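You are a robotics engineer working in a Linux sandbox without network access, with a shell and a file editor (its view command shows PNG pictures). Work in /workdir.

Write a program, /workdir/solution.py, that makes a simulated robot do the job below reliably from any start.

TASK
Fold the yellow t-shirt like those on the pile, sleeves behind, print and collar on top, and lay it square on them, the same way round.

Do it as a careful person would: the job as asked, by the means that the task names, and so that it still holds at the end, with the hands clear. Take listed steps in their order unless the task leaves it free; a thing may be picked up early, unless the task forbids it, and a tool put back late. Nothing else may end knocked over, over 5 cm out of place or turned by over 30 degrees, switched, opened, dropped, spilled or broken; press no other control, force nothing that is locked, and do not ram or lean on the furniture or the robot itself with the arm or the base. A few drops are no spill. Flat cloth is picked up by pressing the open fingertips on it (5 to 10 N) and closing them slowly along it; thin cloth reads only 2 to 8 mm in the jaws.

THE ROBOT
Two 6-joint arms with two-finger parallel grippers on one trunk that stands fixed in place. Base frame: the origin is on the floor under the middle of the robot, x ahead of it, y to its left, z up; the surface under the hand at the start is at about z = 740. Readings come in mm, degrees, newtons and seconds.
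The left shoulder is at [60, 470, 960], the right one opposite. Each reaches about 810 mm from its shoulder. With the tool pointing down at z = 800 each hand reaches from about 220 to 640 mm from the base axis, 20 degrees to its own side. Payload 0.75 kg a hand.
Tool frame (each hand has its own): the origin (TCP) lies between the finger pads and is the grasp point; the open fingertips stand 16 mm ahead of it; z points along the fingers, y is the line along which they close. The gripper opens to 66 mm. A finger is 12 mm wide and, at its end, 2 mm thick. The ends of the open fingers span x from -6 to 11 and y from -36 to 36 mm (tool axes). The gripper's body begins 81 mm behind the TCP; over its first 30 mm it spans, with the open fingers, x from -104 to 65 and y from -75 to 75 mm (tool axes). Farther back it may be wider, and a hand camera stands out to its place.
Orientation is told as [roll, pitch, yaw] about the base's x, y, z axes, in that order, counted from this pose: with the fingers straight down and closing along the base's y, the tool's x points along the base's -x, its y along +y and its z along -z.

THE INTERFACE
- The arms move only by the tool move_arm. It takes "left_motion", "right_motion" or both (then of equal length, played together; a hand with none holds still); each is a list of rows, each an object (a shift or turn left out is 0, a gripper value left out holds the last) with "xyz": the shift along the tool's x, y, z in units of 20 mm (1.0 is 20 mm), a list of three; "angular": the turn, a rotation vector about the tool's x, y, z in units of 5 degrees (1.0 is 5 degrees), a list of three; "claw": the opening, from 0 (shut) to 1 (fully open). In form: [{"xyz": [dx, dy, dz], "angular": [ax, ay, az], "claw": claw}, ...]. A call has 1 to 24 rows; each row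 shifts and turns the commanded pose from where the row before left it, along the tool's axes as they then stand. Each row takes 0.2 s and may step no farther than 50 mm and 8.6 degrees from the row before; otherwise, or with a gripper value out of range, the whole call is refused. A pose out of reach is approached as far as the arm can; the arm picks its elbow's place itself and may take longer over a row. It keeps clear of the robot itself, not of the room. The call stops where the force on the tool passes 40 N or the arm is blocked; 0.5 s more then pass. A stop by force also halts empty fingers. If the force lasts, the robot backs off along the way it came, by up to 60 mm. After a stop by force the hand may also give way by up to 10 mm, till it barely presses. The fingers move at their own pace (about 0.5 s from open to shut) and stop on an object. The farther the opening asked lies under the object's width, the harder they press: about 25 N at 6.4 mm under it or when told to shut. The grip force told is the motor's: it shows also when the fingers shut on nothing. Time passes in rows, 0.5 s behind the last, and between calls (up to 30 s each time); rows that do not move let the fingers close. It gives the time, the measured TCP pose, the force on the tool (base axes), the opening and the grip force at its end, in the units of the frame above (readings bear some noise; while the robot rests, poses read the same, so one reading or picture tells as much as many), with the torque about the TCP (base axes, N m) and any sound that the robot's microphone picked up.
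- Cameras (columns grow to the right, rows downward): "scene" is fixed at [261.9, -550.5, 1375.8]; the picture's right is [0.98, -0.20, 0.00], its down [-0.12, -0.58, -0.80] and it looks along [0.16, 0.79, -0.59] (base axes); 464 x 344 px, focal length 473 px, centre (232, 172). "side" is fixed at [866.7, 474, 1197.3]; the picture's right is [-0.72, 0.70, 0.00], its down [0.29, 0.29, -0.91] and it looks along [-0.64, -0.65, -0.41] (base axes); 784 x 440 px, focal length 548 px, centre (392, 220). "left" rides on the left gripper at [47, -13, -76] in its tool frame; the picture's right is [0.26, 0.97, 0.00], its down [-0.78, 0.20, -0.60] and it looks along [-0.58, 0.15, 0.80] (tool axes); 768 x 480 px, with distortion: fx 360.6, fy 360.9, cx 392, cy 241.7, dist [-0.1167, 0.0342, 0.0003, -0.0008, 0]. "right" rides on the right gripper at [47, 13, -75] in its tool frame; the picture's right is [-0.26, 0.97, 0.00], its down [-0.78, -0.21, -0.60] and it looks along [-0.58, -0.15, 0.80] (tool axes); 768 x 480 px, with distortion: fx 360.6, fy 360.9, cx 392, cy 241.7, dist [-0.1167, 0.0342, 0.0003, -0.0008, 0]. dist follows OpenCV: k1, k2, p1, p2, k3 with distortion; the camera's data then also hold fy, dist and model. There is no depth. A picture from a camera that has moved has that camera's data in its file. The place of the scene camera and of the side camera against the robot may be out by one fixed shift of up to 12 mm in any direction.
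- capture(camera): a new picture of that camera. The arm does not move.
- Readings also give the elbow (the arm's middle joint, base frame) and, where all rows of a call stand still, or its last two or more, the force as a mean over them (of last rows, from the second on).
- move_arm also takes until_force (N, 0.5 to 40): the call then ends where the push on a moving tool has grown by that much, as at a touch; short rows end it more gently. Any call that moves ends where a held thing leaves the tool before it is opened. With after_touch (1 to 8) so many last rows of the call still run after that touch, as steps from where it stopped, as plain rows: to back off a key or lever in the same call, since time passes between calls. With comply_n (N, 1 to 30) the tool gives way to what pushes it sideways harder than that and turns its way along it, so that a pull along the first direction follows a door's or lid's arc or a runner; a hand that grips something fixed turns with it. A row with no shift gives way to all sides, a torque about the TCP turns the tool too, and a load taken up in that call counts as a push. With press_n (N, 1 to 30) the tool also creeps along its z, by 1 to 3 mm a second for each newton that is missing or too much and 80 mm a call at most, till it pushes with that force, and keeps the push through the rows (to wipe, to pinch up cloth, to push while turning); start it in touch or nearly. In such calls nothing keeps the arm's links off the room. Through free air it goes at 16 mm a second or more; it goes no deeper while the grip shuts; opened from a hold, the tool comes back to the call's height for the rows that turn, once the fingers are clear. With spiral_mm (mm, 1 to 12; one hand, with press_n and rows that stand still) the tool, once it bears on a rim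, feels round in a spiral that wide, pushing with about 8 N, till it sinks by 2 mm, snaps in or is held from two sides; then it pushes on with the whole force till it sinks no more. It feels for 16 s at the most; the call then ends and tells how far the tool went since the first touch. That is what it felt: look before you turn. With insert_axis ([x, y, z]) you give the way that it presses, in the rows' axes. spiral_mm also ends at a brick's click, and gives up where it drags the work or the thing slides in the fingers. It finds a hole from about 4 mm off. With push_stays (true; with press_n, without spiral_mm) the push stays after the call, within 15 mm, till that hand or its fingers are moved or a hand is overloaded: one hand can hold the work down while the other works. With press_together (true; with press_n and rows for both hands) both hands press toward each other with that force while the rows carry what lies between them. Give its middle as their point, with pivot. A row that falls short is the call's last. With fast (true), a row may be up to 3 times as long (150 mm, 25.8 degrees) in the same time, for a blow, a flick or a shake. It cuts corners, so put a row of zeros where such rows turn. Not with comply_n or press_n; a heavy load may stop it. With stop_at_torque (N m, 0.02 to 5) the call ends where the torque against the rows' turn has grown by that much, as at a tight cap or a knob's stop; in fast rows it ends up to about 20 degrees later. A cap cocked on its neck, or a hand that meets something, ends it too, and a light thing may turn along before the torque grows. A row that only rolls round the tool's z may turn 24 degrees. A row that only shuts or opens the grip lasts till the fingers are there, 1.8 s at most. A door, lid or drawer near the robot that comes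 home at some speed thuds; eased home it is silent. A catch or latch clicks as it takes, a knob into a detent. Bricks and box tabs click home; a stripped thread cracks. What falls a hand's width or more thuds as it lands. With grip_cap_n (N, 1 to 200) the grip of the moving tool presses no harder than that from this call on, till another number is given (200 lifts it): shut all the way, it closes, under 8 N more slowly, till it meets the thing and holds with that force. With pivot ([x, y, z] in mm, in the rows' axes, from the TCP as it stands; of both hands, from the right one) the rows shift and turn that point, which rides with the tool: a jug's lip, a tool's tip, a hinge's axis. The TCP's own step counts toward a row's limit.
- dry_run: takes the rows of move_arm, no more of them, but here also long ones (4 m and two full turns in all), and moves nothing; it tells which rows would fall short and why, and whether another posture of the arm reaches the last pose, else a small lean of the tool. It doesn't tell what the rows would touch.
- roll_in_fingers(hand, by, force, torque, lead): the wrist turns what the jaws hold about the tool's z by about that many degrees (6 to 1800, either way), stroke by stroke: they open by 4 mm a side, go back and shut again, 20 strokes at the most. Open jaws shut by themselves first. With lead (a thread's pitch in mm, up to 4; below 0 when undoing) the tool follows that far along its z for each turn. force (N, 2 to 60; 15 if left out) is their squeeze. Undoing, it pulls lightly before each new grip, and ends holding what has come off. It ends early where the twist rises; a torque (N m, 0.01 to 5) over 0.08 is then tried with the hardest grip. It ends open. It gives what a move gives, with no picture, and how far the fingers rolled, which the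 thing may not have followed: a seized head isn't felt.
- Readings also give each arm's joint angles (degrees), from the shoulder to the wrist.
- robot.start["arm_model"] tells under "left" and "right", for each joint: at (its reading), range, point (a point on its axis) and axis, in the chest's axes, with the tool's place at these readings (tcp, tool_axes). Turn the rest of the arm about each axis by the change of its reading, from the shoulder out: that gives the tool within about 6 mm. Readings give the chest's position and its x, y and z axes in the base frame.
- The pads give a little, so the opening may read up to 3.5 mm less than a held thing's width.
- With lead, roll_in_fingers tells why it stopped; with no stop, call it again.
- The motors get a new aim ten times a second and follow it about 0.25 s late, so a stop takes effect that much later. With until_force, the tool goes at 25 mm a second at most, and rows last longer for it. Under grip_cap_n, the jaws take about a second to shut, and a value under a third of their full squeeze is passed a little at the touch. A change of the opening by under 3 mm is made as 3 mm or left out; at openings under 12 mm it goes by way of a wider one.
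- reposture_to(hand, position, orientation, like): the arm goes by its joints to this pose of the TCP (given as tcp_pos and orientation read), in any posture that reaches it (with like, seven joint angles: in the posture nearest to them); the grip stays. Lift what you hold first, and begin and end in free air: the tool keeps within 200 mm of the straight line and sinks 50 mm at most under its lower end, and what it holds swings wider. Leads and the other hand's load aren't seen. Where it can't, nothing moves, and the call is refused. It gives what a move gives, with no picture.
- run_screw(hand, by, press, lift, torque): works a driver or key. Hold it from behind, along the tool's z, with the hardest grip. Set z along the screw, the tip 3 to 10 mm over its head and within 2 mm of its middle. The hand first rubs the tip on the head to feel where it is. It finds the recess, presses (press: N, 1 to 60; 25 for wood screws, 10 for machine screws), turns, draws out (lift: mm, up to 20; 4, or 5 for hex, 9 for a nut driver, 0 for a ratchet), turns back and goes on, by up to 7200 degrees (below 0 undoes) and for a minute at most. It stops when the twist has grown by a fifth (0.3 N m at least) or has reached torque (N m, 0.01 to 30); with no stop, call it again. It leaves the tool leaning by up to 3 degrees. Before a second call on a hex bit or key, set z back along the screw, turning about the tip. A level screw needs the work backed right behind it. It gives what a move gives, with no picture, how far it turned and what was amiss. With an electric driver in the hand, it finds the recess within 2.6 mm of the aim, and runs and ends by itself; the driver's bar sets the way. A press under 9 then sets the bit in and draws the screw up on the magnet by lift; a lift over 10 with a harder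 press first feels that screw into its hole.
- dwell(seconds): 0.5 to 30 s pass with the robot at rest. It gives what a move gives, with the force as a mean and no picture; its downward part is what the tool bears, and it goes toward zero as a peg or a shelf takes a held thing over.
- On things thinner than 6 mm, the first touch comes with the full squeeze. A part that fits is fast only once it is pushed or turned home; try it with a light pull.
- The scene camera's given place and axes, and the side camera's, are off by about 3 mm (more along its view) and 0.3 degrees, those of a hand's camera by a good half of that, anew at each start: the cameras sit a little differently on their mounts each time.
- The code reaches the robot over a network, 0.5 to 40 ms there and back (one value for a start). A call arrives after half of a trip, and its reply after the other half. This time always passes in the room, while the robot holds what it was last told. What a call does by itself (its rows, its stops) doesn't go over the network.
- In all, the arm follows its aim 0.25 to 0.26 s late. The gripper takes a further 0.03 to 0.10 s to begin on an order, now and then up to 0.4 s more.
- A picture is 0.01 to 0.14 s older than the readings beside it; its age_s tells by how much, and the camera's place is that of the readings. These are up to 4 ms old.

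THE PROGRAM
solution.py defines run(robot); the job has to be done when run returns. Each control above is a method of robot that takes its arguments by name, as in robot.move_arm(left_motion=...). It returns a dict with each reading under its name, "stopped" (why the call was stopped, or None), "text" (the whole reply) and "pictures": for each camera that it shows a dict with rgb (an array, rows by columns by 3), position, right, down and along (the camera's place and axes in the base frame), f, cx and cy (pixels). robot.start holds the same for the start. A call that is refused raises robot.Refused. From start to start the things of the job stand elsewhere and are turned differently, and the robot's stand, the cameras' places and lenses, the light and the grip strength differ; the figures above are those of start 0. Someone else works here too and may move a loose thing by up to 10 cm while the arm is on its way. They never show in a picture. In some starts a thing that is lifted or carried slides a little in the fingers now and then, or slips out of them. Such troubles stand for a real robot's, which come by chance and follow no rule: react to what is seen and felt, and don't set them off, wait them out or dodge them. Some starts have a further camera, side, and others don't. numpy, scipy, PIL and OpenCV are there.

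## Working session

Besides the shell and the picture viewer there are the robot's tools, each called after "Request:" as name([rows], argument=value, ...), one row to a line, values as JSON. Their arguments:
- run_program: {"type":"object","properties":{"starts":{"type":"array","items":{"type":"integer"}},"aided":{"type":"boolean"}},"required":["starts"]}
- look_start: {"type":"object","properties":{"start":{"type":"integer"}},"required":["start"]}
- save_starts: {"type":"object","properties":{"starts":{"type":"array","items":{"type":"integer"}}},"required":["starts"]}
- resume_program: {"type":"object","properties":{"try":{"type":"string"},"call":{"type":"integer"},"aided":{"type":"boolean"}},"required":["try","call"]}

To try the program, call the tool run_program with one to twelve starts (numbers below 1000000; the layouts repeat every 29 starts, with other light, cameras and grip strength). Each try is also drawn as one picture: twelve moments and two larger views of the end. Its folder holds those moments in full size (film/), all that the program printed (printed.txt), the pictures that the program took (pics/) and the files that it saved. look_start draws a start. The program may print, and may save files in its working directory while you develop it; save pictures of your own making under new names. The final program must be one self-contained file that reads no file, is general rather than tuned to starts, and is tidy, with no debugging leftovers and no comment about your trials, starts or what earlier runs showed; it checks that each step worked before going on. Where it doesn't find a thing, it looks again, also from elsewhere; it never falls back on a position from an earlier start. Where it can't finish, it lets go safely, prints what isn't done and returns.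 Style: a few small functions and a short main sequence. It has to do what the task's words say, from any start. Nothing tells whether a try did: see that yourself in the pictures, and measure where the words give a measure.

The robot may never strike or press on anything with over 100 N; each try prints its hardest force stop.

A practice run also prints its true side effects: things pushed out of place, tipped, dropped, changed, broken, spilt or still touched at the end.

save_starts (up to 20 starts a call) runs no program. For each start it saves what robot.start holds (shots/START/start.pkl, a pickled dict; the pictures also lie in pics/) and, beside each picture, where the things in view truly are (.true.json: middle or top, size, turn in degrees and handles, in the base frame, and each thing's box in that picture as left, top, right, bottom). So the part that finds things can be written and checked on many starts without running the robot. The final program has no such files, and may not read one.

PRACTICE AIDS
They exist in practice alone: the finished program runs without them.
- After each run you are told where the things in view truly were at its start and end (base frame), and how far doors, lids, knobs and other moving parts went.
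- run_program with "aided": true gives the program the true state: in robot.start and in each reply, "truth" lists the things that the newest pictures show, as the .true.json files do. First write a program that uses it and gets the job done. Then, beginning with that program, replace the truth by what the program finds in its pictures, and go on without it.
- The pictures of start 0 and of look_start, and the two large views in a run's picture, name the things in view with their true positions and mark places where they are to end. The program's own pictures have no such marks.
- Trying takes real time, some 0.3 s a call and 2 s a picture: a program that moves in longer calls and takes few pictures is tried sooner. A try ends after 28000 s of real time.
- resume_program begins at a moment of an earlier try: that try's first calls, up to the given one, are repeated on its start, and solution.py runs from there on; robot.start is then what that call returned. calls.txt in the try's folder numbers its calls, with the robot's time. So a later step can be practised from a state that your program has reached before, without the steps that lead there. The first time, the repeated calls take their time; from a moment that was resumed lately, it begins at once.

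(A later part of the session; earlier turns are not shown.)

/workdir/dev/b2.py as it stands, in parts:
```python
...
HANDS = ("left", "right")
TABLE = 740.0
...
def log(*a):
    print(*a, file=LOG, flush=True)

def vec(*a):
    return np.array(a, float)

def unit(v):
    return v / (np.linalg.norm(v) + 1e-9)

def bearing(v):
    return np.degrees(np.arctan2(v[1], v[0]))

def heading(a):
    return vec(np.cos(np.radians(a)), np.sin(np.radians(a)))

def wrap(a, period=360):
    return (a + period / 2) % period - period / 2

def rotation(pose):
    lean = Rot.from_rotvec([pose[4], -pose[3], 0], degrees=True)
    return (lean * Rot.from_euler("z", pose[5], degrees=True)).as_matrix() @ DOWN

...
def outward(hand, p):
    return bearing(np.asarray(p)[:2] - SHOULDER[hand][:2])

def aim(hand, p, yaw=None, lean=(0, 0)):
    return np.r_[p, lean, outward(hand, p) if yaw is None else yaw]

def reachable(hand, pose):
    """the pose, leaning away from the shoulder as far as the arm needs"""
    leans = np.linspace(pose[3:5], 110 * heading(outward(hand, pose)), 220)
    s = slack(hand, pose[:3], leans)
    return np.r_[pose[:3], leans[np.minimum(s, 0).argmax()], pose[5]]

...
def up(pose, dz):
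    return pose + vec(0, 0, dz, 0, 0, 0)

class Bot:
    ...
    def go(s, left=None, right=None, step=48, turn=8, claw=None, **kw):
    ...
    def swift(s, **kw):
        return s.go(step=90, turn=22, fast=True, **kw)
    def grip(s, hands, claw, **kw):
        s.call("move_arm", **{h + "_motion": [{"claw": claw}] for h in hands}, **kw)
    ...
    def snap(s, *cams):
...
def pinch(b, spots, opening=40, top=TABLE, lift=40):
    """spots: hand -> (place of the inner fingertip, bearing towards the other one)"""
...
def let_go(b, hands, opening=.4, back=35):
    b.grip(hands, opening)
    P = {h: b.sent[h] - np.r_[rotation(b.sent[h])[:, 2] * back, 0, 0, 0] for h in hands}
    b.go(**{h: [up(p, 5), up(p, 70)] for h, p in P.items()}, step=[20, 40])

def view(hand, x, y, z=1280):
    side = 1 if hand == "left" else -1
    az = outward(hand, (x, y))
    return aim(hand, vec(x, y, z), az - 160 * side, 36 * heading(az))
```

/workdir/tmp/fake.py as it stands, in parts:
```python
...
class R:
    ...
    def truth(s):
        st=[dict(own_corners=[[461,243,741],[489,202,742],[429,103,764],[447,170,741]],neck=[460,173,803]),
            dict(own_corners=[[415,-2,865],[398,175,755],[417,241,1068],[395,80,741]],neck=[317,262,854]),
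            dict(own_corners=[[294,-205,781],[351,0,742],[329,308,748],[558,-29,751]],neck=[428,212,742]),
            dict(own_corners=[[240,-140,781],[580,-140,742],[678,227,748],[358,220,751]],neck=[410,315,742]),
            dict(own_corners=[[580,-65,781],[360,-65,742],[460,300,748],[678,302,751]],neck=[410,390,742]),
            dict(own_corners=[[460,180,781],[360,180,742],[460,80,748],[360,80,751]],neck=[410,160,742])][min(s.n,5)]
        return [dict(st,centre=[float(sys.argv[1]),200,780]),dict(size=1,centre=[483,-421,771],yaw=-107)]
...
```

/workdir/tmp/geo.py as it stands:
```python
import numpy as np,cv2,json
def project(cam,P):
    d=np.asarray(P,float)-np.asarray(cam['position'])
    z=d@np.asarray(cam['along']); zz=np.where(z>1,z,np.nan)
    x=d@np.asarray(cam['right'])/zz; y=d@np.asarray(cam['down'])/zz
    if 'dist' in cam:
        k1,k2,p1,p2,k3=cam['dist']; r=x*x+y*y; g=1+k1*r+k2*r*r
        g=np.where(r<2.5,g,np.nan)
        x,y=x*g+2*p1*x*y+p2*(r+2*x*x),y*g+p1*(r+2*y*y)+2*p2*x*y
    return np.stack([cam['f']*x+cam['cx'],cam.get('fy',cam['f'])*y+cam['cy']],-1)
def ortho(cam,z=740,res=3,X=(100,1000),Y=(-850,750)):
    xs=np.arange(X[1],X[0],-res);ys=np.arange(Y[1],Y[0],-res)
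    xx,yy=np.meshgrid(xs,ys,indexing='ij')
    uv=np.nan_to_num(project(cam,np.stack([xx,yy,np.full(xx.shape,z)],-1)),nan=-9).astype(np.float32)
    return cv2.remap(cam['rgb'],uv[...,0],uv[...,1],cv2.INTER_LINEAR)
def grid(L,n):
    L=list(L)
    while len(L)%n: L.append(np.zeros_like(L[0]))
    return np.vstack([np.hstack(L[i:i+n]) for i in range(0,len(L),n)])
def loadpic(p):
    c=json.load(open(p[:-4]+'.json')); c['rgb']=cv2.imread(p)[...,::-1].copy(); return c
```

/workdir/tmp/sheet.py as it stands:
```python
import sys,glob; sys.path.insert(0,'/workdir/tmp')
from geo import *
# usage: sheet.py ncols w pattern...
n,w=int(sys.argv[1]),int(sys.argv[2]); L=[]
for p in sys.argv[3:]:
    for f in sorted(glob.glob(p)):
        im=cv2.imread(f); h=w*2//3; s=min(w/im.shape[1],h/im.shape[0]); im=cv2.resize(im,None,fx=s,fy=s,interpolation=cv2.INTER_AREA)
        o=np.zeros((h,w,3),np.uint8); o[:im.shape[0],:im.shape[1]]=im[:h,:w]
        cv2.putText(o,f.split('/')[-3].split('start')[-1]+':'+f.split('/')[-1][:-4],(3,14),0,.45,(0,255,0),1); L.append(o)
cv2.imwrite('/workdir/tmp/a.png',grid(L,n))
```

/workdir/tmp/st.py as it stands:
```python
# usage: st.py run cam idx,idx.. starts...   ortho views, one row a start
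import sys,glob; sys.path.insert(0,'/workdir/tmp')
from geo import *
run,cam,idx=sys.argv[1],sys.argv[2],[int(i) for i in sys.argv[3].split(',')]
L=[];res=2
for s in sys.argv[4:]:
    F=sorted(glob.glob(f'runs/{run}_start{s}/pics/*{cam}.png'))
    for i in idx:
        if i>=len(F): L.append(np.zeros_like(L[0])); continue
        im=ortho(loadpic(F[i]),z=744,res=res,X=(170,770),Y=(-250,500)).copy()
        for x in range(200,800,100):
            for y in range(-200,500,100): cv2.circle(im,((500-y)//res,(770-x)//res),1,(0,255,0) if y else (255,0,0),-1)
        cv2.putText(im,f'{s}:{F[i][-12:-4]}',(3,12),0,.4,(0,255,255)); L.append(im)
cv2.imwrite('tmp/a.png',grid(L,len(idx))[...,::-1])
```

View /workdir/start0/pics/000_scene.png

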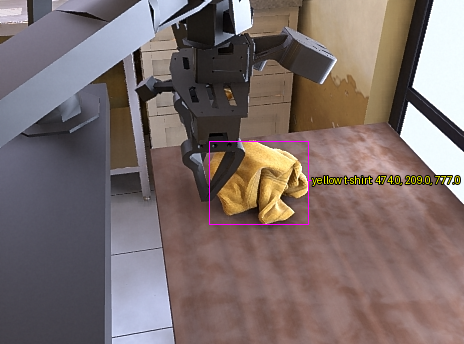

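```bash
cd /workdir && python tmp/st.py 009 left 1,2,3,4,5 24 11 14 6 && cat runs/009_start24/log.txt | grep -v UNREACH | cut -c1-220 | sed -n 95,175p
```

```text
    left 17 cmd [315. 370. 762.  45.   0. -90.] err [ 0. -3. -1. -0.  0. -0.] F [1.3, -2.5, 2.0] w 2.0 33.3
    right 17 cmd [315. -53. 762.  45.   0.  90.] err [ 1.  2.  0. -0. -0.  0.] F [0.0, 2.0, 1.6] w 2.0 30.0
[capture] ('scene', 'side') {'centre': [450.0, 193.0, 745.0], 'corners': [[318.0, 395.0, 751.0], [318.0, -58.0, 761.0], [592.0, -68.0, 742.0], [670.0, 303.0, 743.0]], 'top_z': 765.0, 'own_corners': [[583.0, -66.0, 744.0]
[move_arm real 30.7 t=70.2] stop=None []
    left 1 cmd [315. 370. 762.  45.   0. -90.] err [ 4. -4.  2.  1. -0.  0.] F [-1.9, 0.5, 9.9] w 24.8 0.1
    right 1 cmd [315. -53. 762.  45.   0.  90.] err [ 1.  1. -1. -0. -0.  0.] F [0.7, 1.5, 2.0] w 26.0 0.0
[move_arm real 14.7 t=71.1] stop=None ["left hand out of reach, approached as far as the arm can: row 2 (row 2: the arm would meet the robot's body; short by 15.0 mm and 0.0 degrees)", "right hand out of reach, approache
    left 4 cmd [290. 370. 857.  45.   0. -90.] err [ 11.  -2. -81.  -0.   0.  -0.] F [1.7, -0.8, -7.3] w 26.0 0.0
    right 4 cmd [290. -53. 857.  45.   0.  90.] err [ 11.  -6. -88.  -1.  -1.   0.] F [2.3, 6.5, -5.0] w 26.0 0.1
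[move_arm real 4.3 t=73.5] stop=None []
    left 6 cmd [ 450.  300. 1280.   33.  -14. -184.] err [-6. -5. -4. -1.  0.  0.] F [-4.8, 1.8, -7.1] w 66.0 0.1
    right 6 cmd [ 430. -130. 1240.   27.   24.  203.] err [-5. -4.  6. -0.  0. -0.] F [-6.9, -5.3, -7.5] w 66.0 0.1
[capture] ('scene', 'side', 'left', 'right') {'centre': [450.0, 192.0, 745.0], 'corners': [[316.0, 394.0, 746.0], [316.0, -60.0, 748.0], [592.0, -68.0, 742.0], [670.0, 303.0, 743.0]], 'top_z': 764.0, 'own_corners': [[583
frame (411+416j) -90 [-7.+4.j  3.-9.j  4.+5.j]
pinch left [648.9 288.2] -0.41462984640423883 close 15.0
pinch right [567.1 -49.9] -0.41462984640423883 close -10.0
[move_arm real 3.1 t=75.5] stop=None []
    left 7 cmd [662. 299. 849.   7. -27. -75.] err [-10.   2.  -4.  -1.   1.  -1.] F [-13.4, 1.5, -0.5] w 30.2 0.0
    right 7 cmd [580. -63. 849.   7.  39.  80.] err [-7.  1.  4. -1. -0.  1.] F [-12.5, -6.7, 0.3] w 30.0 0.1
[move_arm real 14.5 t=77.2] stop=None []
    left 6 cmd [662. 299. 753.   7. -27. -75.] err [-4. -0.  5. -0. -0. -0.] F [-12.5, 2.2, 8.7] w 30.5 1.0
    right 6 cmd [580. -63. 753.   7.  39.  80.] err [-4.  4. 12. -1.  1.  0.] F [-10.3, -6.5, 6.3] w 30.0 0.1
[move_arm real 38.4 t=78.7] stop=None []
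    left 1 cmd [662. 299. 753.   7. -27. -75.] err [-2. -2.  5.  0. -0. -0.] F [7.0, -0.4, 8.1] w 2.5 28.5
    right 1 cmd [580. -63. 753.   7.  39.  80.] err [-2.  5. 11. -0.  1.  0.] F [-4.6, -4.7, 4.7] w 1.8 32.7
[move_arm real 71.5 t=82.0] stop=None []
    left 13 cmd [394. 290. 766.  45.  -0. -90.] err [-1.  1.  5. -0.  0.  0.] F [2.4, -0.6, 3.0] w 2.5 28.3
    right 13 cmd [471. -49. 766.  45.  -0.  90.] err [-1.  3. 10. -0.  1. -0.] F [0.9, 0.8, 1.8] w 1.8 33.0
[capture] ('scene', 'side') {'centre': [426.0, 192.0, 748.0], 'corners': [[325.0, 395.0, 746.0], [318.0, -58.0, 746.0], [520.0, -65.0, 754.0], [514.0, 397.0, 746.0]], 'top_z': 784.0, 'own_corners': [[493.0, -56.0, 770.0]
[move_arm real 17.1 t=82.9] stop=None []
    left 1 cmd [394. 290. 766.  45.  -0. -90.] err [-1.  1.  5. -0.  0.  0.] F [1.4, -0.4, 2.7] w 26.5 0.2
    right 1 cmd [471. -49. 766.  45.  -0.  90.] err [-1.  3.  9.  0.  1. -0.] F [1.8, 3.1, 1.7] w 26.8 0.0
[move_arm real 14.1 t=84.2] stop=None []
    left 4 cmd [369. 290. 861.  45.  -0. -90.] err [-4.  4. -3. -1.  1. -0.] F [0.5, -0.1, -3.0] w 26.5 0.1
    right 4 cmd [446. -49. 861.  45.  -0.  90.] err [-4. -3. -7. -1. -0.  0.] F [1.4, 0.0, -4.8] w 26.8 0.1
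[move_arm real 2.6 t=86.0] stop=None []
    left 5 cmd [ 450.  300. 1280.   33.  -14. -184.] err [-4. -1. -4. -1.  0.  0.] F [-5.5, 1.3, -6.2] w 65.5 0.1
    right 5 cmd [ 430. -130. 1240.   27.   24.  203.] err [-5.  0.  5. -0.  0. -0.] F [-7.2, -5.0, -7.5] w 65.8 0.1
[capture] ('scene', 'side', 'left', 'right') {'centre': [426.0, 192.0, 748.0], 'corners': [[323.0, 398.0, 745.0], [318.0, -58.0, 746.0], [528.0, -65.0, 746.0], [512.0, 399.0, 741.0]], 'top_z': 771.0, 'own_corners': [[487
pinch left [488.1 -43.8] -90.41462984640424 close -15.0
pinch right [328.1 -42.7] -90.41462984640424 close 0.0
[move_arm real 3.8 t=88.4] stop=None ['left hand out of reach, approached as far as the arm can: row 9 (row 9: the arm would meet the other arm; short by 45.0 mm and 14.0 degrees)']
    left 10 cmd [474. -55. 849.  40. -11. -15.] err [ -6.  70.  67.  -2.   1. -31.] F [-3.3, 5.2, -0.7] w 29.8 0.0
    right 10 cmd [328. -58. 846.   0.   0.  -0.] err [ 6. -5. 51.  3.  3. 21.] F [-0.4, 0.2, 2.1] w 29.8 0.1
[move_arm real 1.9 t=89.6] stop=None ['left hand out of reach, approached as far as the arm can: row 3 (row 3: the arm would meet the other arm; short by 17.0 mm and 4.0 degrees)', 'right hand out of reach, approached as
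    left 8 cmd [474. -55. 753.  40. -11. -15.] err [  1.  45. 100.  -1.   1. -15.] F [-4.7, 13.5, 0.1] w 29.8 0.0
    right 8 cmd [328. -58. 750.   0.   0.  -0.] err [10. -7. 90.  1.  2.  8.] F [0.3, -3.8, 4.9] w 29.8 0.1
[move_arm real 2.0 t=90.9] stop=None []
    left 1 cmd [475. -11. 853.  39. -10. -31.] err [-1. -1. -2. -0.  0.  0.] F [-8.0, 14.9, -2.8] w 0.0 26.0
    right 1 cmd [338. -64. 840.   1.   2.   8.] err [-1. -1. -1. -0. -0. -0.] F [-2.1, -7.4, 3.9] w 0.0 25.9
[move_arm real 1.2 t=91.5] stop=stopped in row 1 (left hand): the arm was blocked (hand on the other arm); the commanded pose is now the measured one ['left hand out of reach, approached as far as the arm can: row 1 (row
    left 3 cmd [474. -55. 799.  40. -11. -15.] err [ -0.  44.  51.  -2.   2. -15.] F [-3.1, 4.2, 0.2] w 0.0 26.0
    right 3 cmd [328. -58. 796.   0.   0.  -0.] err [10. -7. 43.  1.  1.  8.] F [-0.5, 0.1, -1.4] w 0.0 26.1
[move_arm real 2.4 t=92.3] stop=stopped in row 2 (left hand): the arm was blocked (arm near the other arm); the commanded pose is now the measured one []
    left 9 cmd [ 491.  -51. 1050.   27.  -32.  -15.] err [ -16.   39. -204.   12.   23.  -15.] F [6.9, -9.1, -0.1] w 0.0 25.4
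    right 9 cmd [ 331.  -49. 1050.    0.    0.   -0.] err [   8.  -17. -211.    1.    1.    7.] F [0.4, 0.9, -0.8] w 0.0 25.9
[capture] ('scene', 'side') {'centre': [426.0, 192.0, 748.0], 'corners': [[323.0, 398.0, 745.0], [318.0, -58.0, 746.0], [528.0, -65.0, 746.0], [512.0, 399.0, 741.0]], 'top_z': 771.0, 'own_corners': [[487.0, -57.0, 754.0]
[move_arm real 2.2 t=93.1] stop=None ['right hand out of reach, approached as far as the arm can: row 1 (row 1: the arm would meet the other arm; short by 17.0 mm and 0.0 degrees)']
    left 20 cmd [491. 407. 775.   0.   0. -15.] err [ -17. -389.   87.   32.   -8.  -13.] F [5.7, -10.0, -3.3] w 0.0 25.6
    right 20 cmd [331. 409. 775.  23.  75.  -0.] err [   8. -452.   80.  -22.  -74.    7.] F [-4.2, -7.1, -0.2] w 0.0 26.1
[capture] ('scene', 'side') {'centre': [426.0, 192.0, 748.0], 'corners': [[323.0, 398.0, 745.0], [318.0, -58.0, 746.0], [528.0, -65.0, 746.0], [512.0, 399.0, 741.0]], 'top_z': 771.0, 'own_corners': [[487.0, -57.0, 754.0]
[move_arm real 2.5 t=94.9] stop=None []
    left 1 cmd [474.  18. 862.  32.  -8. -28.] err [-0.  1. -0. -0.  0.  0.] F [-3.9, 4.9, -1.1] w 26.0 0.1
    right 1 cmd [339. -44. 855.   2.   2.   7.] err [-0.  0.  0. -0. -0. -0.] F [-1.9, -3.0, -0.7] w 26.0 0.0
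[move_arm real 2.3 t=96.3] stop=None []
    left 4 cmd [456.  23. 961.  32.  -8. -28.] err [ 3.  4. -5. -0.  1.  0.] F [0.3, 0.1, -3.0] w 26.0 0.1
    right 4 cmd [338. -45. 960.   2.   2.   7.] err [ -0.   1. -16.  -1.  -1.  -0.] F [0.4, -0.1, -3.8] w 26.0 0.1
[move_arm real 4.0 t=98.8] stop=None []
    left 10 cmd [ 450.  300. 1280.   33.  -14. -184.] err [-2.  7.  8.  0. -1.  1.] F [-5.8, 0.4, -7.5] w 66.0 0.1
    right 10 cmd [ 430. -130. 1240.   27.   24.  203.] err [-2.  5. -4. -0. -0. -0.] F [-7.4, -6.2, -8.5] w 66.0 0.1
[capture] ('scene', 'side', 'left', 'right') {'centre': [426.0, 192.0, 748.0], 'corners': [[323.0, 398.0, 745.0], [318.0, -58.0, 746.0], [528.0, -65.0, 746.0], [512.0, 399.0, 741.0]], 'top_z': 771.0, 'own_corners': [[487
pinch right [328.3 -16.8] -114.53459779812236 close 0.0
[move_arm real 2.7 t=100.4] stop=None []
    right 5 cmd [316. -44. 846.   0.   0. 155.] err [-2. -0. -1. -0. -1.  1.] F [-4.3, -7.7, -0.2] w 60.0 0.0
[move_arm real 10.7 t=102.1] stop=None []
    right 6 cmd [316. -44. 750.   0.   0. 155.] err [2. 7. 9. 1. 1. 0.] F [-1.5, -3.0, 9.5] w 59.8 0.1
[move_arm real 41.7 t=104.6] stop=None []
    right 1 cmd [316. -44. 750.   0.   0. 155.] err [ 3.  9.  9.  1.  1. -0.] F [-0.6, -1.7, 9.0] w 3.0 32.9
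[move_arm real 13.7 t=105.5] stop=None []
    right 2 cmd [316. -44. 796.   0.   0. 155.] err [ -3.   1. -10.  -1.  -1.  -0.] F [1.9, 3.6, -3.2] w 2.8 32.6
[move_arm real 36.7 t=108.0] stop=None []
```

View /workdir/tmp/a.png

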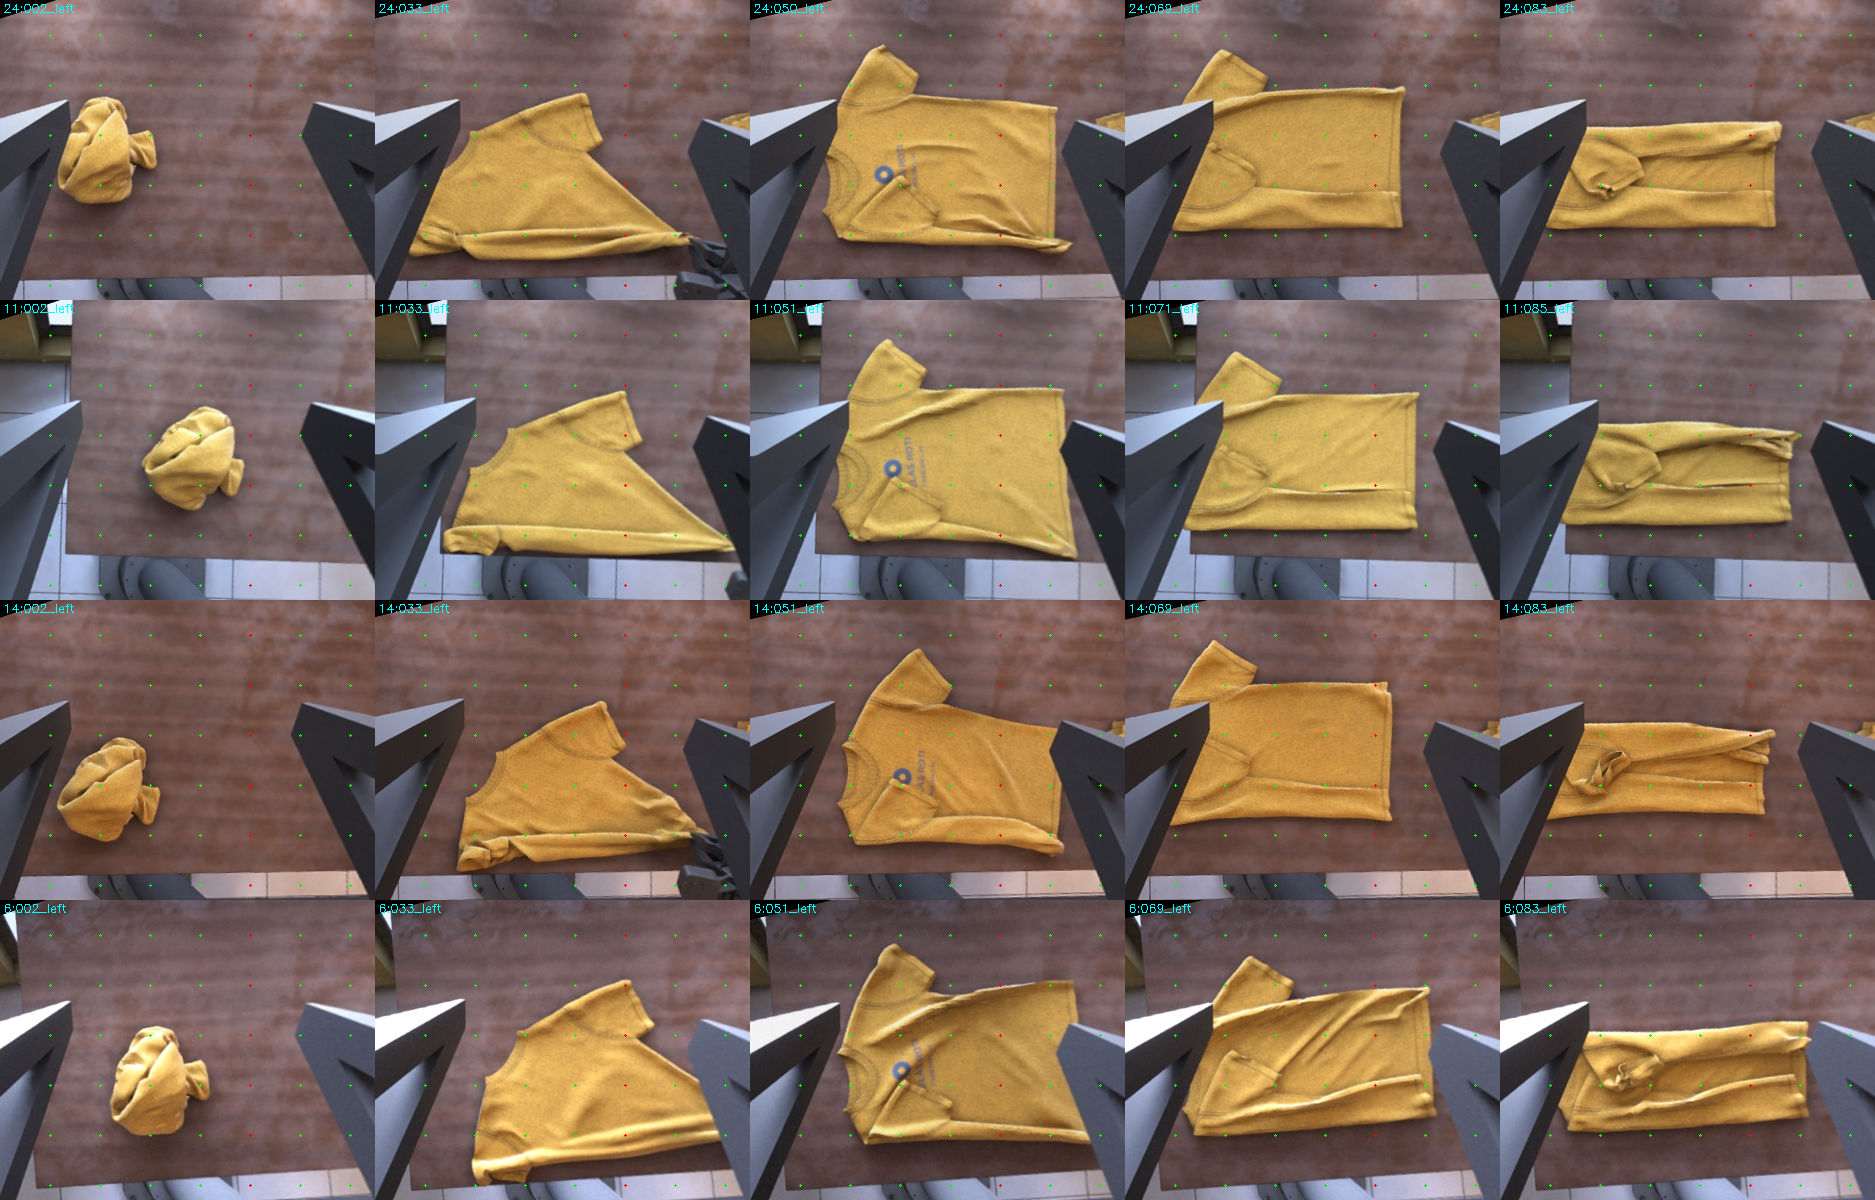

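```bash
cd /workdir && grep capture runs/009_start24/log.txt | sed -n '15,16p' | cut -c1-600; python - <<'E'
import json
print([t for t in json.load(open('/workdir/shots/24/pics/000_side.true.json'))['things']] if __import__('os').path.exists('/workdir/shots/24/pics/000_side.true.json') else __import__('os').listdir('/workdir/shots/24/pics'))
E
cat > dev/e6.py <<'E'

def run(robot):
    b = Bot(robot); b.side = True
    b.cmd = dict(left=view('left', 450, 300), right=view('right', 430, -130, 1240))
    b.sent = {h: reachable(h, p) for h, p in b.cmd.items()}
    see = lambda: b.snap('scene', 'side')
    XN, XF, YH = 318, 528, -60
    OP = 44
    def low(h, x, y, tilt):
        yaw = -90 if h == 'left' else 90
        pose = np.r_[x, y, 0, tilt * heading(yaw), yaw]
        R = rotation(pose)
        pose[:2] -= 16 * R[:2, 2]
        pose[2] = TABLE - min((R @ [x, 0, 16])[2] for x in (-6, 11))
        return pose
    P = dict(left=low('left', XF - 17, YH + 20, 42), right=low('right', XN + 17, YH + 20, 25))
    b.swift(**{h: up(p, 90) for h, p in P.items()}, claw=OP / 66)
    b.go(**{h: [up(p, 30), up(p, -6)] for h, p in P.items()}, step=[30, 18])
    b.grip(P, 0, grip_cap_n=25)
    def at(y, z, tl, tr): return dict(left=np.r_[P['left'][0], y, TABLE + z, 0, -tl, -90], right=np.r_[P['right'][0], y, TABLE + z, 0, tr, 90])
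    W = [at(-50, 150, 42, 25), at(-55, 300, 42, 25)]
    b.go(**{h: [w[h] for w in W] for h in HANDS}, step=35)
    see(); b.snap('right')
    yc = b.truth['neck'][1] + 20 - 20 - 20
    log('yc', yc)
    W = [at(yc - 190, 215, 35, 35), at(yc - 110, 160, 25, 40), at(yc - 45, 90, 15, 45), at(yc, 35, 10, 45)]
    b.go(**{h: [w[h] for w in W] for h in HANDS}, step=35)
    see()
    let_go(b, HANDS)
    b.swift(left=view('left', 450, 200), right=view('right', 430, -230, 1240), claw=1)
    see(); b.snap('left', 'right')
    # the carry
    a, n = heading(-90), heading(0)
    o = np.array(b.truth['own_corners'])[:, :2]; neck = np.array(b.truth['neck'][:2])
    cs = np.array(b.truth['corners'])[:, :2]
    corner = cs[np.argmin(cs @ (1, 1))]
    d = unit(cs.mean(0) - corner)
    deep, v = 42, -107
    P = pinch(b, {'right': (corner + deep * d, bearing(-d))}, 56)
    pc, pa = vec(432, -327), 15
    goal = pc - 122 * heading(pa) + v * heading(pa + 90); d2 = unit(pc - goal); span = 2 * np.linalg.norm(pc - goal) - deep
    end = goal + deep * d2
    yaw = P['right'][5] + bearing(d2) - bearing(d) + 180
    yaw = outward('right', end) + wrap(yaw - outward('right', end))
    b.go(right=[aim('right', np.r_[corner + d * 120, TABLE + 200], P['right'][5]), aim('right', np.r_[corner + d * 140, 781 + span + 60], P['right'][5])], step=35)
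    see()
    b.go(right=aim('right', np.r_[end + d2 * (span + 25), 781 + span + 50], yaw))
    see()
    b.go(right=[aim('right', np.r_[end + d2 * (span + 20), 781 + span + 15], yaw), aim('right', np.r_[end + d2 * 50, 781 + 65], yaw, 30 * d2), aim('right', np.r_[end - 8 * d2, 781 + 24], yaw, 40 * d2)], step=35)
    see()
    let_go(b, ['right'], .5)
    b.swift(right=view('right', pc[0], pc[1] - 70, 1200), claw=1)
    see(); b.snap('right')
E
cat dev/b2.py dev/e6.py > solution.py
```

```text
[capture] ('scene', 'side') {'centre': [426.0, 192.0, 748.0], 'corners': [[323.0, 398.0, 745.0], [318.0, -58.0, 746.0], [528.0, -65.0, 746.0], [512.0, 399.0, 741.0]], 'top_z': 771.0, 'own_corners': [[487.0, -57.0, 754.0], [378.0, -47.0, 747.0], [483.0, 318.0, 755.0], [395.0, 291.0, 760.0]], 'lies_open': 0.53, 'neck': [422.0, 404.0, 742.0]}
[capture] ('scene', 'side') {'centre': [426.0, 192.0, 748.0], 'corners': [[323.0, 398.0, 745.0], [318.0, -58.0, 746.0], [528.0, -65.0, 746.0], [512.0, 399.0, 741.0]], 'top_z': 771.0, 'own_corners': [[487.0, -57.0, 754.0], [378.0, -47.0, 747.0], [483.0, 318.0, 755.0], [395.0, 291.0, 760.0]], 'lies_open': 0.53, 'neck': [422.0, 404.0, 742.0]}
[{'name': 'yellow t-shirt', 'centre': [466.0, 291.0, 777.0], 'corners': [[375.0, 270.0, 775.0], [445.0, 180.0, 749.0], [578.0, 286.0, 755.0], [418.0, 374.0, 795.0]], 'top_z': 847.0, 'own_corners': [[439.0, 329.0, 741.0], [477.0, 296.0, 742.0], [448.0, 187.0, 741.0], [444.0, 255.0, 741.0]], 'lies_open': 0.16, 'neck': [460.0, 258.0, 801.0], 'box': [432, 227, 559, 330]}, {'name': 'folded yellow t-shirt', 'centre': [432.0, -327.0, 771.0], 'size': [215.0, 244.0, 21.0], 'yaw': -75.0, 'tilt': 0, 'foot_top_z': [761.0, 781.0]}, {'name': 'folded yellow t-shirt', 'centre': [442.0, -314.0, 750.0], 'size': [215.0, 244.0, 21.0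], 'yaw': -77.0, 'tilt': 0, 'foot_top_z': [738.0, 762.0]}]
```

Request:
resume_program(try="009_start24", call=86, aided=true)

```text
start 24: the program ran to its end; ended at 135 s after 36 calls; force stops 0; side effects: none; picture: runs/010_start24/film.png
truly, at the start (base frame, mm): yellow t-shirt middle [466.0, 291.0, 777.0], its own corners (two of the hem, then the upper outer ends) [[439.0, 329.0, 741.0], [477.0, 296.0, 742.0], [448.0, 187.0, 741.0], [444.0, 255.0, 741.0]], the middle of its top edge [460.0, 258.0, 801.0], 16% lying open; folded yellow t-shirt middle [432.0, -327.0, 771.0], turned -75.0 degrees; folded yellow t-shirt middle [442.0, -314.0, 750.0], turned -77.0 degrees
truly, at the end (base frame, mm): yellow t-shirt middle [472.0, -197.0, 771.0], its own corners (two of the hem, then the upper outer ends) [[357.0, -432.0, 789.0], [551.0, -191.0, 785.0], [572.0, -165.0, 760.0], [470.0, -138.0, 751.0]], the middle of its top edge [583.0, -64.0, 744.0], 35% lying open; folded yellow t-shirt middle [430.0, -330.0, 771.0], turned -75.0 degrees; folded yellow t-shirt middle [441.0, -315.0, 750.0], turned -78.0 degrees
```

```bash
cd /workdir; cut -c1-330 runs/010_start24/log.txt; python tmp/sheet.py 4 480 'runs/010_start24/pics/*side.png' 'runs/010_start24/pics/*left.png' 'runs/010_start24/pics/*right.png'
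```

```text
[move_arm real 8.1 t=94.4] stop=None ['left hand out of reach, approached as far as the arm can: row 3 (row 3: joint 2 at its end (1 is at the shoulder); short by 68.0 mm and 14.0 degrees)']
    left 7 cmd [511. -29. 849.   0. -42. -90.] err [112.  70. -56.  44.  38.  96.] F [-10.2, 11.3, 2.8] w 44.0 0.0
    right 7 cmd [335. -47. 849.   0.  25.  90.] err [ 119.   28.  -87.   14.  -24. -133.] F [-9.7, -8.8, 27.4] w 44.0 0.5
[move_arm real 44.2 t=98.9] stop=None []
    left 20 cmd [511. -29. 753.   2. -43. -90.] err [-1. -8.  8.  0. -1. -1.] F [1.1, -2.0, 1.4] w 44.0 0.3
    right 20 cmd [335. -47. 753.   0.  25.  90.] err [17. -3.  9.  1.  1. -2.] F [-6.0, -10.1, 34.1] w 43.5 0.1
[move_arm real 19.7 t=101.0] stop=None []
    left 1 cmd [511. -29. 753.   2. -43. -90.] err [-2. -8.  5.  0. -1. -1.] F [2.7, -2.8, 0.2] w 0.5 0.1
    right 1 cmd [335. -47. 753.   0.  25.  90.] err [21.  0.  9.  2.  2. -2.] F [-3.5, -6.1, 29.7] w 3.5 33.3
[move_arm real 24.7 t=103.4] stop=None []
    left 9 cmd [ 511.  -55. 1040.   12.  -49.  -90.] err [ -1.  -2. -18.  -1.   1.   0.] F [0.8, -0.5, -2.9] w 0.5 0.1
    right 9 cmd [ 335.  -55. 1040.    0.   25.   90.] err [  9.  -3. -47.  -3.  -4.  -2.] F [-0.7, 0.5, -4.4] w 3.2 32.9
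[capture] ('scene', 'side') {'centre': [379.0, 84.0, 796.0], 'corners': [[322.0, -146.0, 798.0], [350.0, -148.0, 799.0], [492.0, 257.0, 742.0], [302.0, 273.0, 745.0]], 'top_z': 995.0, 'own_corners': [[322.0, -146.0, 798.0], [326.0, -56.0, 989.0], [456.0, 181.0, 755.0], [366.0, 160.0, 760.0]], 'lies_open': 0.35, 'neck': [402.0, 2
[capture] ('right',) {'centre': [379.0, 84.0, 796.0], 'corners': [[322.0, -146.0, 798.0], [349.0, -148.0, 799.0], [492.0, 257.0, 742.0], [302.0, 273.0, 745.0]], 'top_z': 995.0, 'own_corners': [[322.0, -146.0, 798.0], [326.0, -56.0, 989.0], [456.0, 181.0, 755.0], [366.0, 160.0, 760.0]], 'lies_open': 0.35, 'neck': [402.0, 271.0, 7
yc 251.0
[move_arm real 31.4 t=106.4] stop=None ['right hand out of reach, approached as far as the arm can: row 12 (row 12: joint 2 at its end (1 is at the shoulder); short by 12.0 mm and 4.0 degrees)']
    left 15 cmd [511. 251. 775.   0. -10. -90.] err [ -1. -44.  45.   1.  -5.  -0.] F [0.8, -0.8, 3.2] w 0.5 0.0
    right 15 cmd [335. 251. 775.  16.  69.  90.] err [ 16. -56.   6. -13. -22.  -3.] F [-1.8, -4.8, 3.2] w 3.2 33.5
[capture] ('scene', 'side') {'centre': [375.0, 143.0, 754.0], 'corners': [[265.0, 34.0, 749.0], [429.0, 28.0, 757.0], [493.0, 267.0, 741.0], [304.0, 288.0, 745.0]], 'top_z': 794.0, 'own_corners': [[278.0, 48.0, 779.0], [353.0, 245.0, 761.0], [456.0, 192.0, 755.0], [359.0, 180.0, 751.0]], 'lies_open': 0.3, 'neck': [404.0, 283.0, 
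[move_arm real 15.5 t=107.3] stop=None []
    left 1 cmd [510. 207. 820.   1. -15. -90.] err [-0.  0. -2. -0.  0. -0.] F [1.3, -0.4, 2.6] w 26.5 0.0
    right 1 cmd [350. 195. 781.   4.  47.  87.] err [-1.  1. -1. -0.  1.  0.] F [1.4, 3.6, 1.8] w 26.2 0.0
[move_arm real 22.6 t=108.9] stop=None []
    left 5 cmd [509. 216. 924.   1. -15. -90.] err [ -5.   3. -18.  -2.   1.  -0.] F [-0.7, -0.7, -3.7] w 26.5 0.2
    right 5 cmd [349. 169. 875.   4.  47.  87.] err [-10.   0. -21.  -1.  -1.   1.] F [4.2, 7.6, -3.0] w 26.2 0.0
[move_arm real 5.1 t=111.0] stop=None []
    left 7 cmd [ 450.  200. 1280.   31.  -21. -195.] err [ 0.  4. -5. -1.  1.  1.] F [-7.3, 5.6, -9.5] w 65.5 0.0
    right 7 cmd [ 430. -230. 1240.   30.   20.  193.] err [ -2.  -2. -15.  -2.   1.  -0.] F [-0.7, 0.2, -4.2] w 66.0 0.0
[capture] ('scene', 'side') {'centre': [373.0, 139.0, 754.0], 'corners': [[265.0, 28.0, 743.0], [422.0, 18.0, 746.0], [489.0, 267.0, 741.0], [299.0, 283.0, 745.0]], 'top_z': 792.0, 'own_corners': [[278.0, 40.0, 775.0], [354.0, 242.0, 760.0], [455.0, 192.0, 755.0], [357.0, 175.0, 752.0]], 'lies_open': 0.3, 'neck': [399.0, 281.0, 
[capture] ('left', 'right') {'centre': [373.0, 139.0, 754.0], 'corners': [[265.0, 28.0, 743.0], [422.0, 18.0, 746.0], [489.0, 267.0, 741.0], [299.0, 283.0, 745.0]], 'top_z': 792.0, 'own_corners': [[278.0, 40.0, 775.0], [354.0, 242.0, 760.0], [455.0, 192.0, 755.0], [357.0, 175.0, 752.0]], 'lies_open': 0.3, 'neck': [399.0, 281.0, 
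pinch right [292.3  59.9] -130.61104214057445 close 0.0
[move_arm real 3.1 t=112.8] stop=None []
    right 6 cmd [274.  39. 846.   0.   0. 139.] err [-8. -2. -6.  0. -0.  1.] F [-4.5, -9.6, -0.1] w 56.2 0.1
[move_arm real 11.6 t=114.5] stop=None []
    right 6 cmd [274.  39. 750.   0.   0. 139.] err [-4.  7. 10.  1.  1.  1.] F [-4.5, -10.7, 14.7] w 55.8 0.0
[move_arm real 26.4 t=116.9] stop=None []
    right 1 cmd [274.  39. 750.   0.   0. 139.] err [-1.  9.  9.  1.  2.  0.] F [-1.3, -1.6, 10.5] w 4.5 24.6
[move_arm real 11.4 t=117.8] stop=None []
    right 2 cmd [274.  39. 796.   0.   0. 139.] err [ -5.  -1. -15.  -0.  -0.   1.] F [4.8, 10.6, -2.6] w 4.5 24.7
[move_arm real 29.5 t=120.7] stop=None []
    right 12 cmd [ 356.  134. 1124.   22.   46.  139.] err [ -8.   4. -21.  -1.  -1.   0.] F [4.1, 12.4, 3.0] w 4.2 24.0
[capture] ('scene', 'side') {'centre': [365.0, 177.0, 846.0], 'corners': [[272.0, 94.0, 801.0], [408.0, 140.0, 948.0], [489.0, 266.0, 743.0], [299.0, 283.0, 744.0]], 'top_z': 1106.0, 'own_corners': [[346.0, 146.0, 1102.0], [408.0, 228.0, 810.0], [443.0, 210.0, 779.0], [346.0, 190.0, 778.0]], 'lies_open': 0.18, 'neck': [399.0, 28
[move_arm real 37.6 t=125.7] stop=None []
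    right 22 cmd [ 536. -171. 1114.   18.   11.  -34.] err [ -3.   1. -14.  -1.   1.   1.] F [7.6, 5.5, 4.5] w 4.0 24.2
[capture] ('scene', 'side') {'centre': [514.0, -118.0, 838.0], 'corners': [[395.0, -145.0, 794.0], [554.0, -175.0, 890.0], [644.0, -68.0, 741.0], [477.0, 21.0, 745.0]], 'top_z': 1103.0, 'own_corners': [[535.0, -169.0, 1096.0], [571.0, -125.0, 795.0], [583.0, -115.0, 767.0], [488.0, -105.0, 768.0]], 'lies_open': 0.19, 'neck': [56
[move_arm real 20.9 t=129.4] stop=None []
    right 16 cmd [ 361. -434.  805.   22.   33.  -34.] err [ 3. 10. -2.  0.  2.  1.] F [4.0, 2.5, 7.4] w 4.5 25.0
[capture] ('scene', 'side') {'centre': [473.0, -197.0, 771.0], 'corners': [[341.0, -404.0, 788.0], [367.0, -425.0, 799.0], [642.0, -133.0, 742.0], [505.0, 3.0, 746.0]], 'top_z': 825.0, 'own_corners': [[360.0, -417.0, 797.0], [552.0, -190.0, 787.0], [572.0, -163.0, 760.0], [470.0, -137.0, 750.0]], 'lies_open': 0.34, 'neck': [583.
[move_arm real 8.4 t=130.8] stop=None []
    right 1 cmd [ 361. -434.  805.   22.   33.  -34.] err [ 5. 11.  1.  1.  2.  1.] F [-1.8, 0.8, 2.5] w 33.0 0.0
[move_arm real 6.4 t=132.3] stop=None []
    right 4 cmd [ 348. -452.  902.   22.   33.  -34.] err [ -7.   8. -15.  -1.   2.   0.] F [-0.9, 1.3, -3.7] w 33.2 0.1
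[move_arm real 1.9 t=135.0] stop=None []
    right 10 cmd [ 432. -397. 1200.   35.    7.  171.] err [ -6.  -7. -13.  -1.   1.  -1.] F [-4.5, -0.5, -4.6] w 66.0 0.1
[capture] ('scene', 'side') {'centre': [472.0, -197.0, 771.0], 'corners': [[337.0, -417.0, 786.0], [357.0, -432.0, 789.0], [642.0, -135.0, 742.0], [506.0, 2.0, 746.0]], 'top_z': 825.0, 'own_corners': [[357.0, -432.0, 789.0], [551.0, -191.0, 785.0], [572.0, -165.0, 760.0], [470.0, -138.0, 751.0]], 'lies_open': 0.35, 'neck': [583.
[capture] ('right',) {'centre': [472.0, -197.0, 771.0], 'corners': [[337.0, -417.0, 786.0], [357.0, -432.0, 789.0], [642.0, -135.0, 742.0], [506.0, 2.0, 746.0]], 'top_z': 825.0, 'own_corners': [[357.0, -432.0, 789.0], [551.0, -191.0, 785.0], [572.0, -165.0, 760.0], [470.0, -138.0, 751.0]], 'lies_open': 0.35, 'neck': [583.0, -64.
```

View /workdir/tmp/a.png

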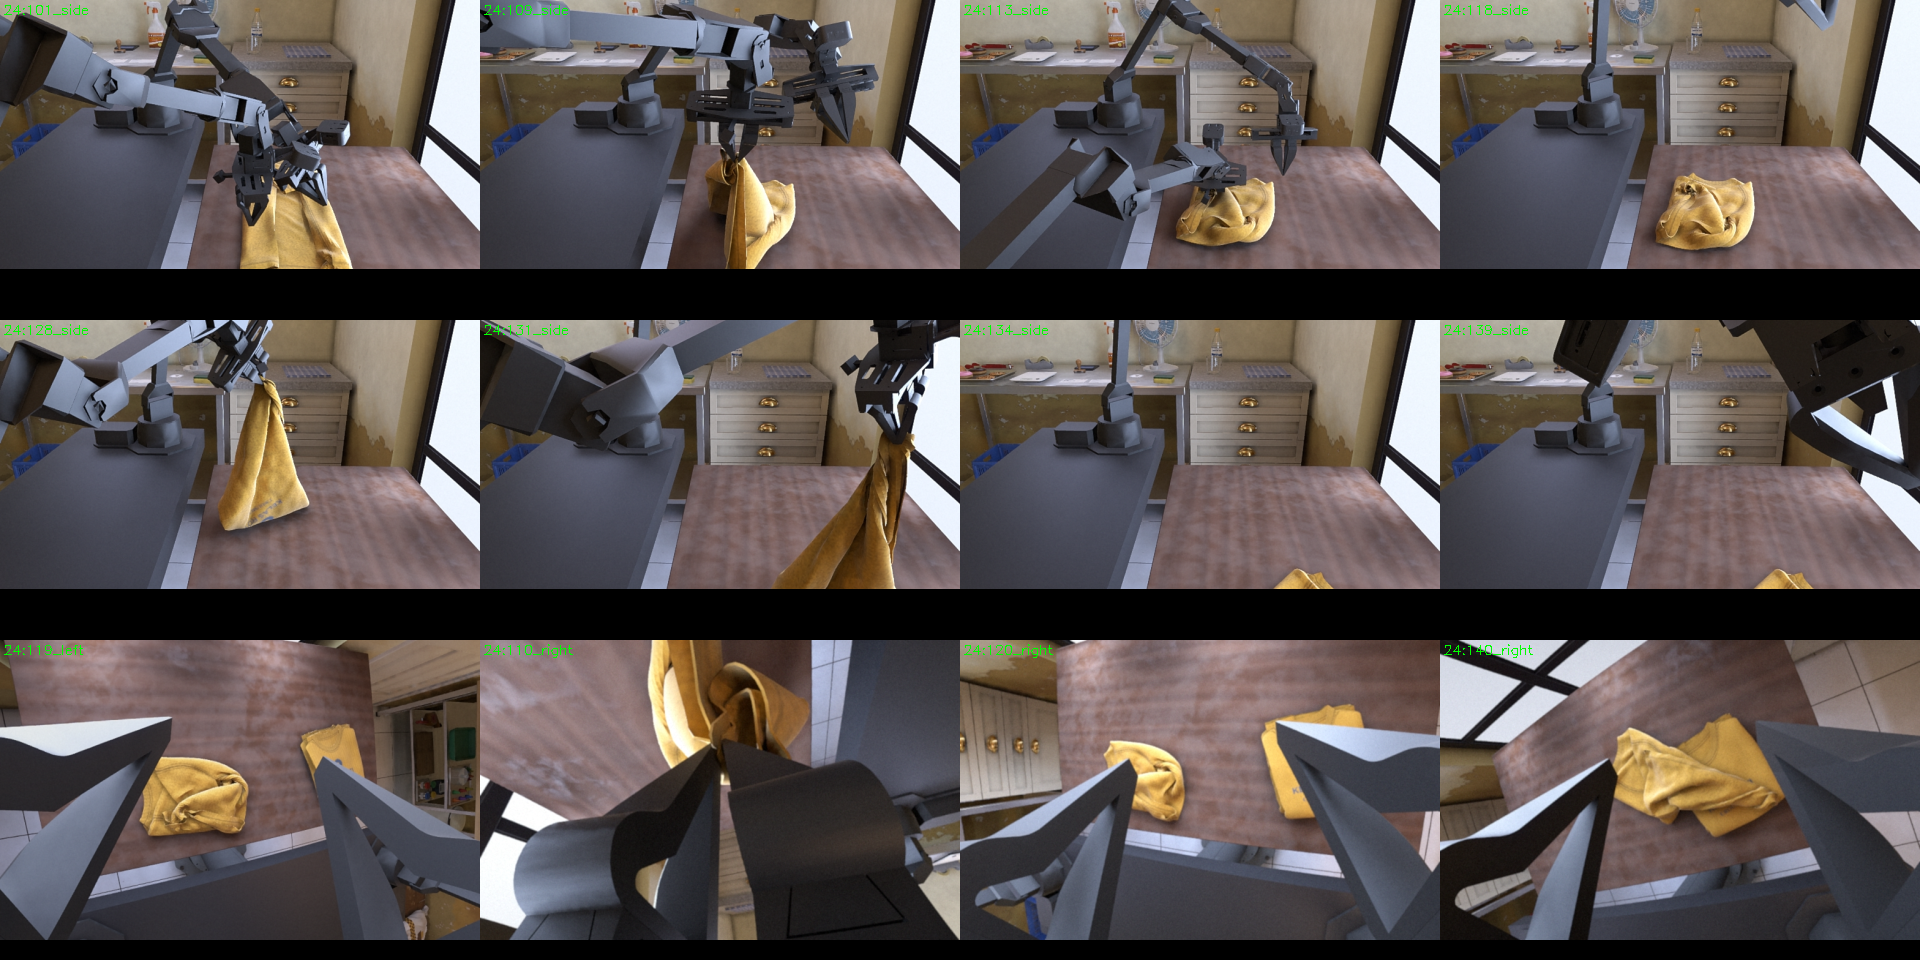

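```bash
cd /workdir && for s in 11 14 6 28 24; do echo start $s; python - <<E
import re,json,glob,ast
L=[l for l in open('runs/009_start$s/log.txt')]
idx=[i for i,l in enumerate(L) if l.startswith("[capture] ('scene', 'side', 'left', 'right')")][2]
t=[l for l in L[:idx] if l.startswith('[move_arm')][-1]; t=float(re.search(r't=([\d.]+)',t).group(1))
print(t,[l.split()[0] for l in open('runs/009_start$s/calls.txt') if l[0].isdigit() and abs(float(l.split()[1])-t)<.25], L[idx][44:260])
for f in glob.glob('shots/$s/pics/*.true.json'):
    for th in json.load(open(f))['things']:
        if 'size' in th and th['centre'][2]>760: p=(th['centre'],th['yaw'])
print(p)
E
done
```

```text
start 11
97.5 ['72', '73', '74', '75', '76']  {'centre': [437.0, 177.0, 748.0], 'corners': [[333.0, 386.0, 748.0], [345.0, -74.0, 747.0], [518.0, -87.0, 757.0], [526.0, 381.0, 744.0]], 'top_z': 770.0, 'own_corners': [[516.0, -81.0, 751.0], [408.0, -64.0, 746.0]
([473.0, -420.0, 771.0], -104.0)
start 14
89.3 ['72', '73', '74', '75', '76']  {'centre': [435.0, 190.0, 749.0], 'corners': [[336.0, 394.0, 754.0], [339.0, -58.0, 752.0], [508.0, -63.0, 760.0], [518.0, 402.0, 743.0]], 'top_z': 780.0, 'own_corners': [[506.0, -64.0, 771.0], [392.0, -50.0, 747.0]
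([397.0, -355.0, 771.0], -95.0)
start 6
86.1 ['72', '73', '74', '75', '76']  {'centre': [424.0, 178.0, 748.0], 'corners': [[325.0, -70.0, 753.0], [508.0, -90.0, 746.0], [524.0, 367.0, 745.0], [335.0, 393.0, 751.0]], 'top_z': 776.0, 'own_corners': [[471.0, -88.0, 755.0], [387.0, -55.0, 746.0]
([537.0, -403.0, 771.0], -74.0)
start 28
88.3 ['72', '73', '74', '75', '76']  {'centre': [429.0, 182.0, 748.0], 'corners': [[335.0, 390.0, 746.0], [318.0, -55.0, 750.0], [518.0, -76.0, 752.0], [511.0, 388.0, 740.0]], 'top_z': 777.0, 'own_corners': [[492.0, -74.0, 763.0], [379.0, -60.0, 747.0]
([549.0, -396.0, 771.0], -65.0)
start 24
86.0 ['72', '73', '74', '75', '76']  {'centre': [426.0, 192.0, 748.0], 'corners': [[323.0, 398.0, 745.0], [318.0, -58.0, 746.0], [528.0, -65.0, 746.0], [512.0, 399.0, 741.0]], 'top_z': 771.0, 'own_corners': [[487.0, -57.0, 754.0], [378.0, -47.0, 747.0]
([432.0, -327.0, 771.0], -75.0)
```

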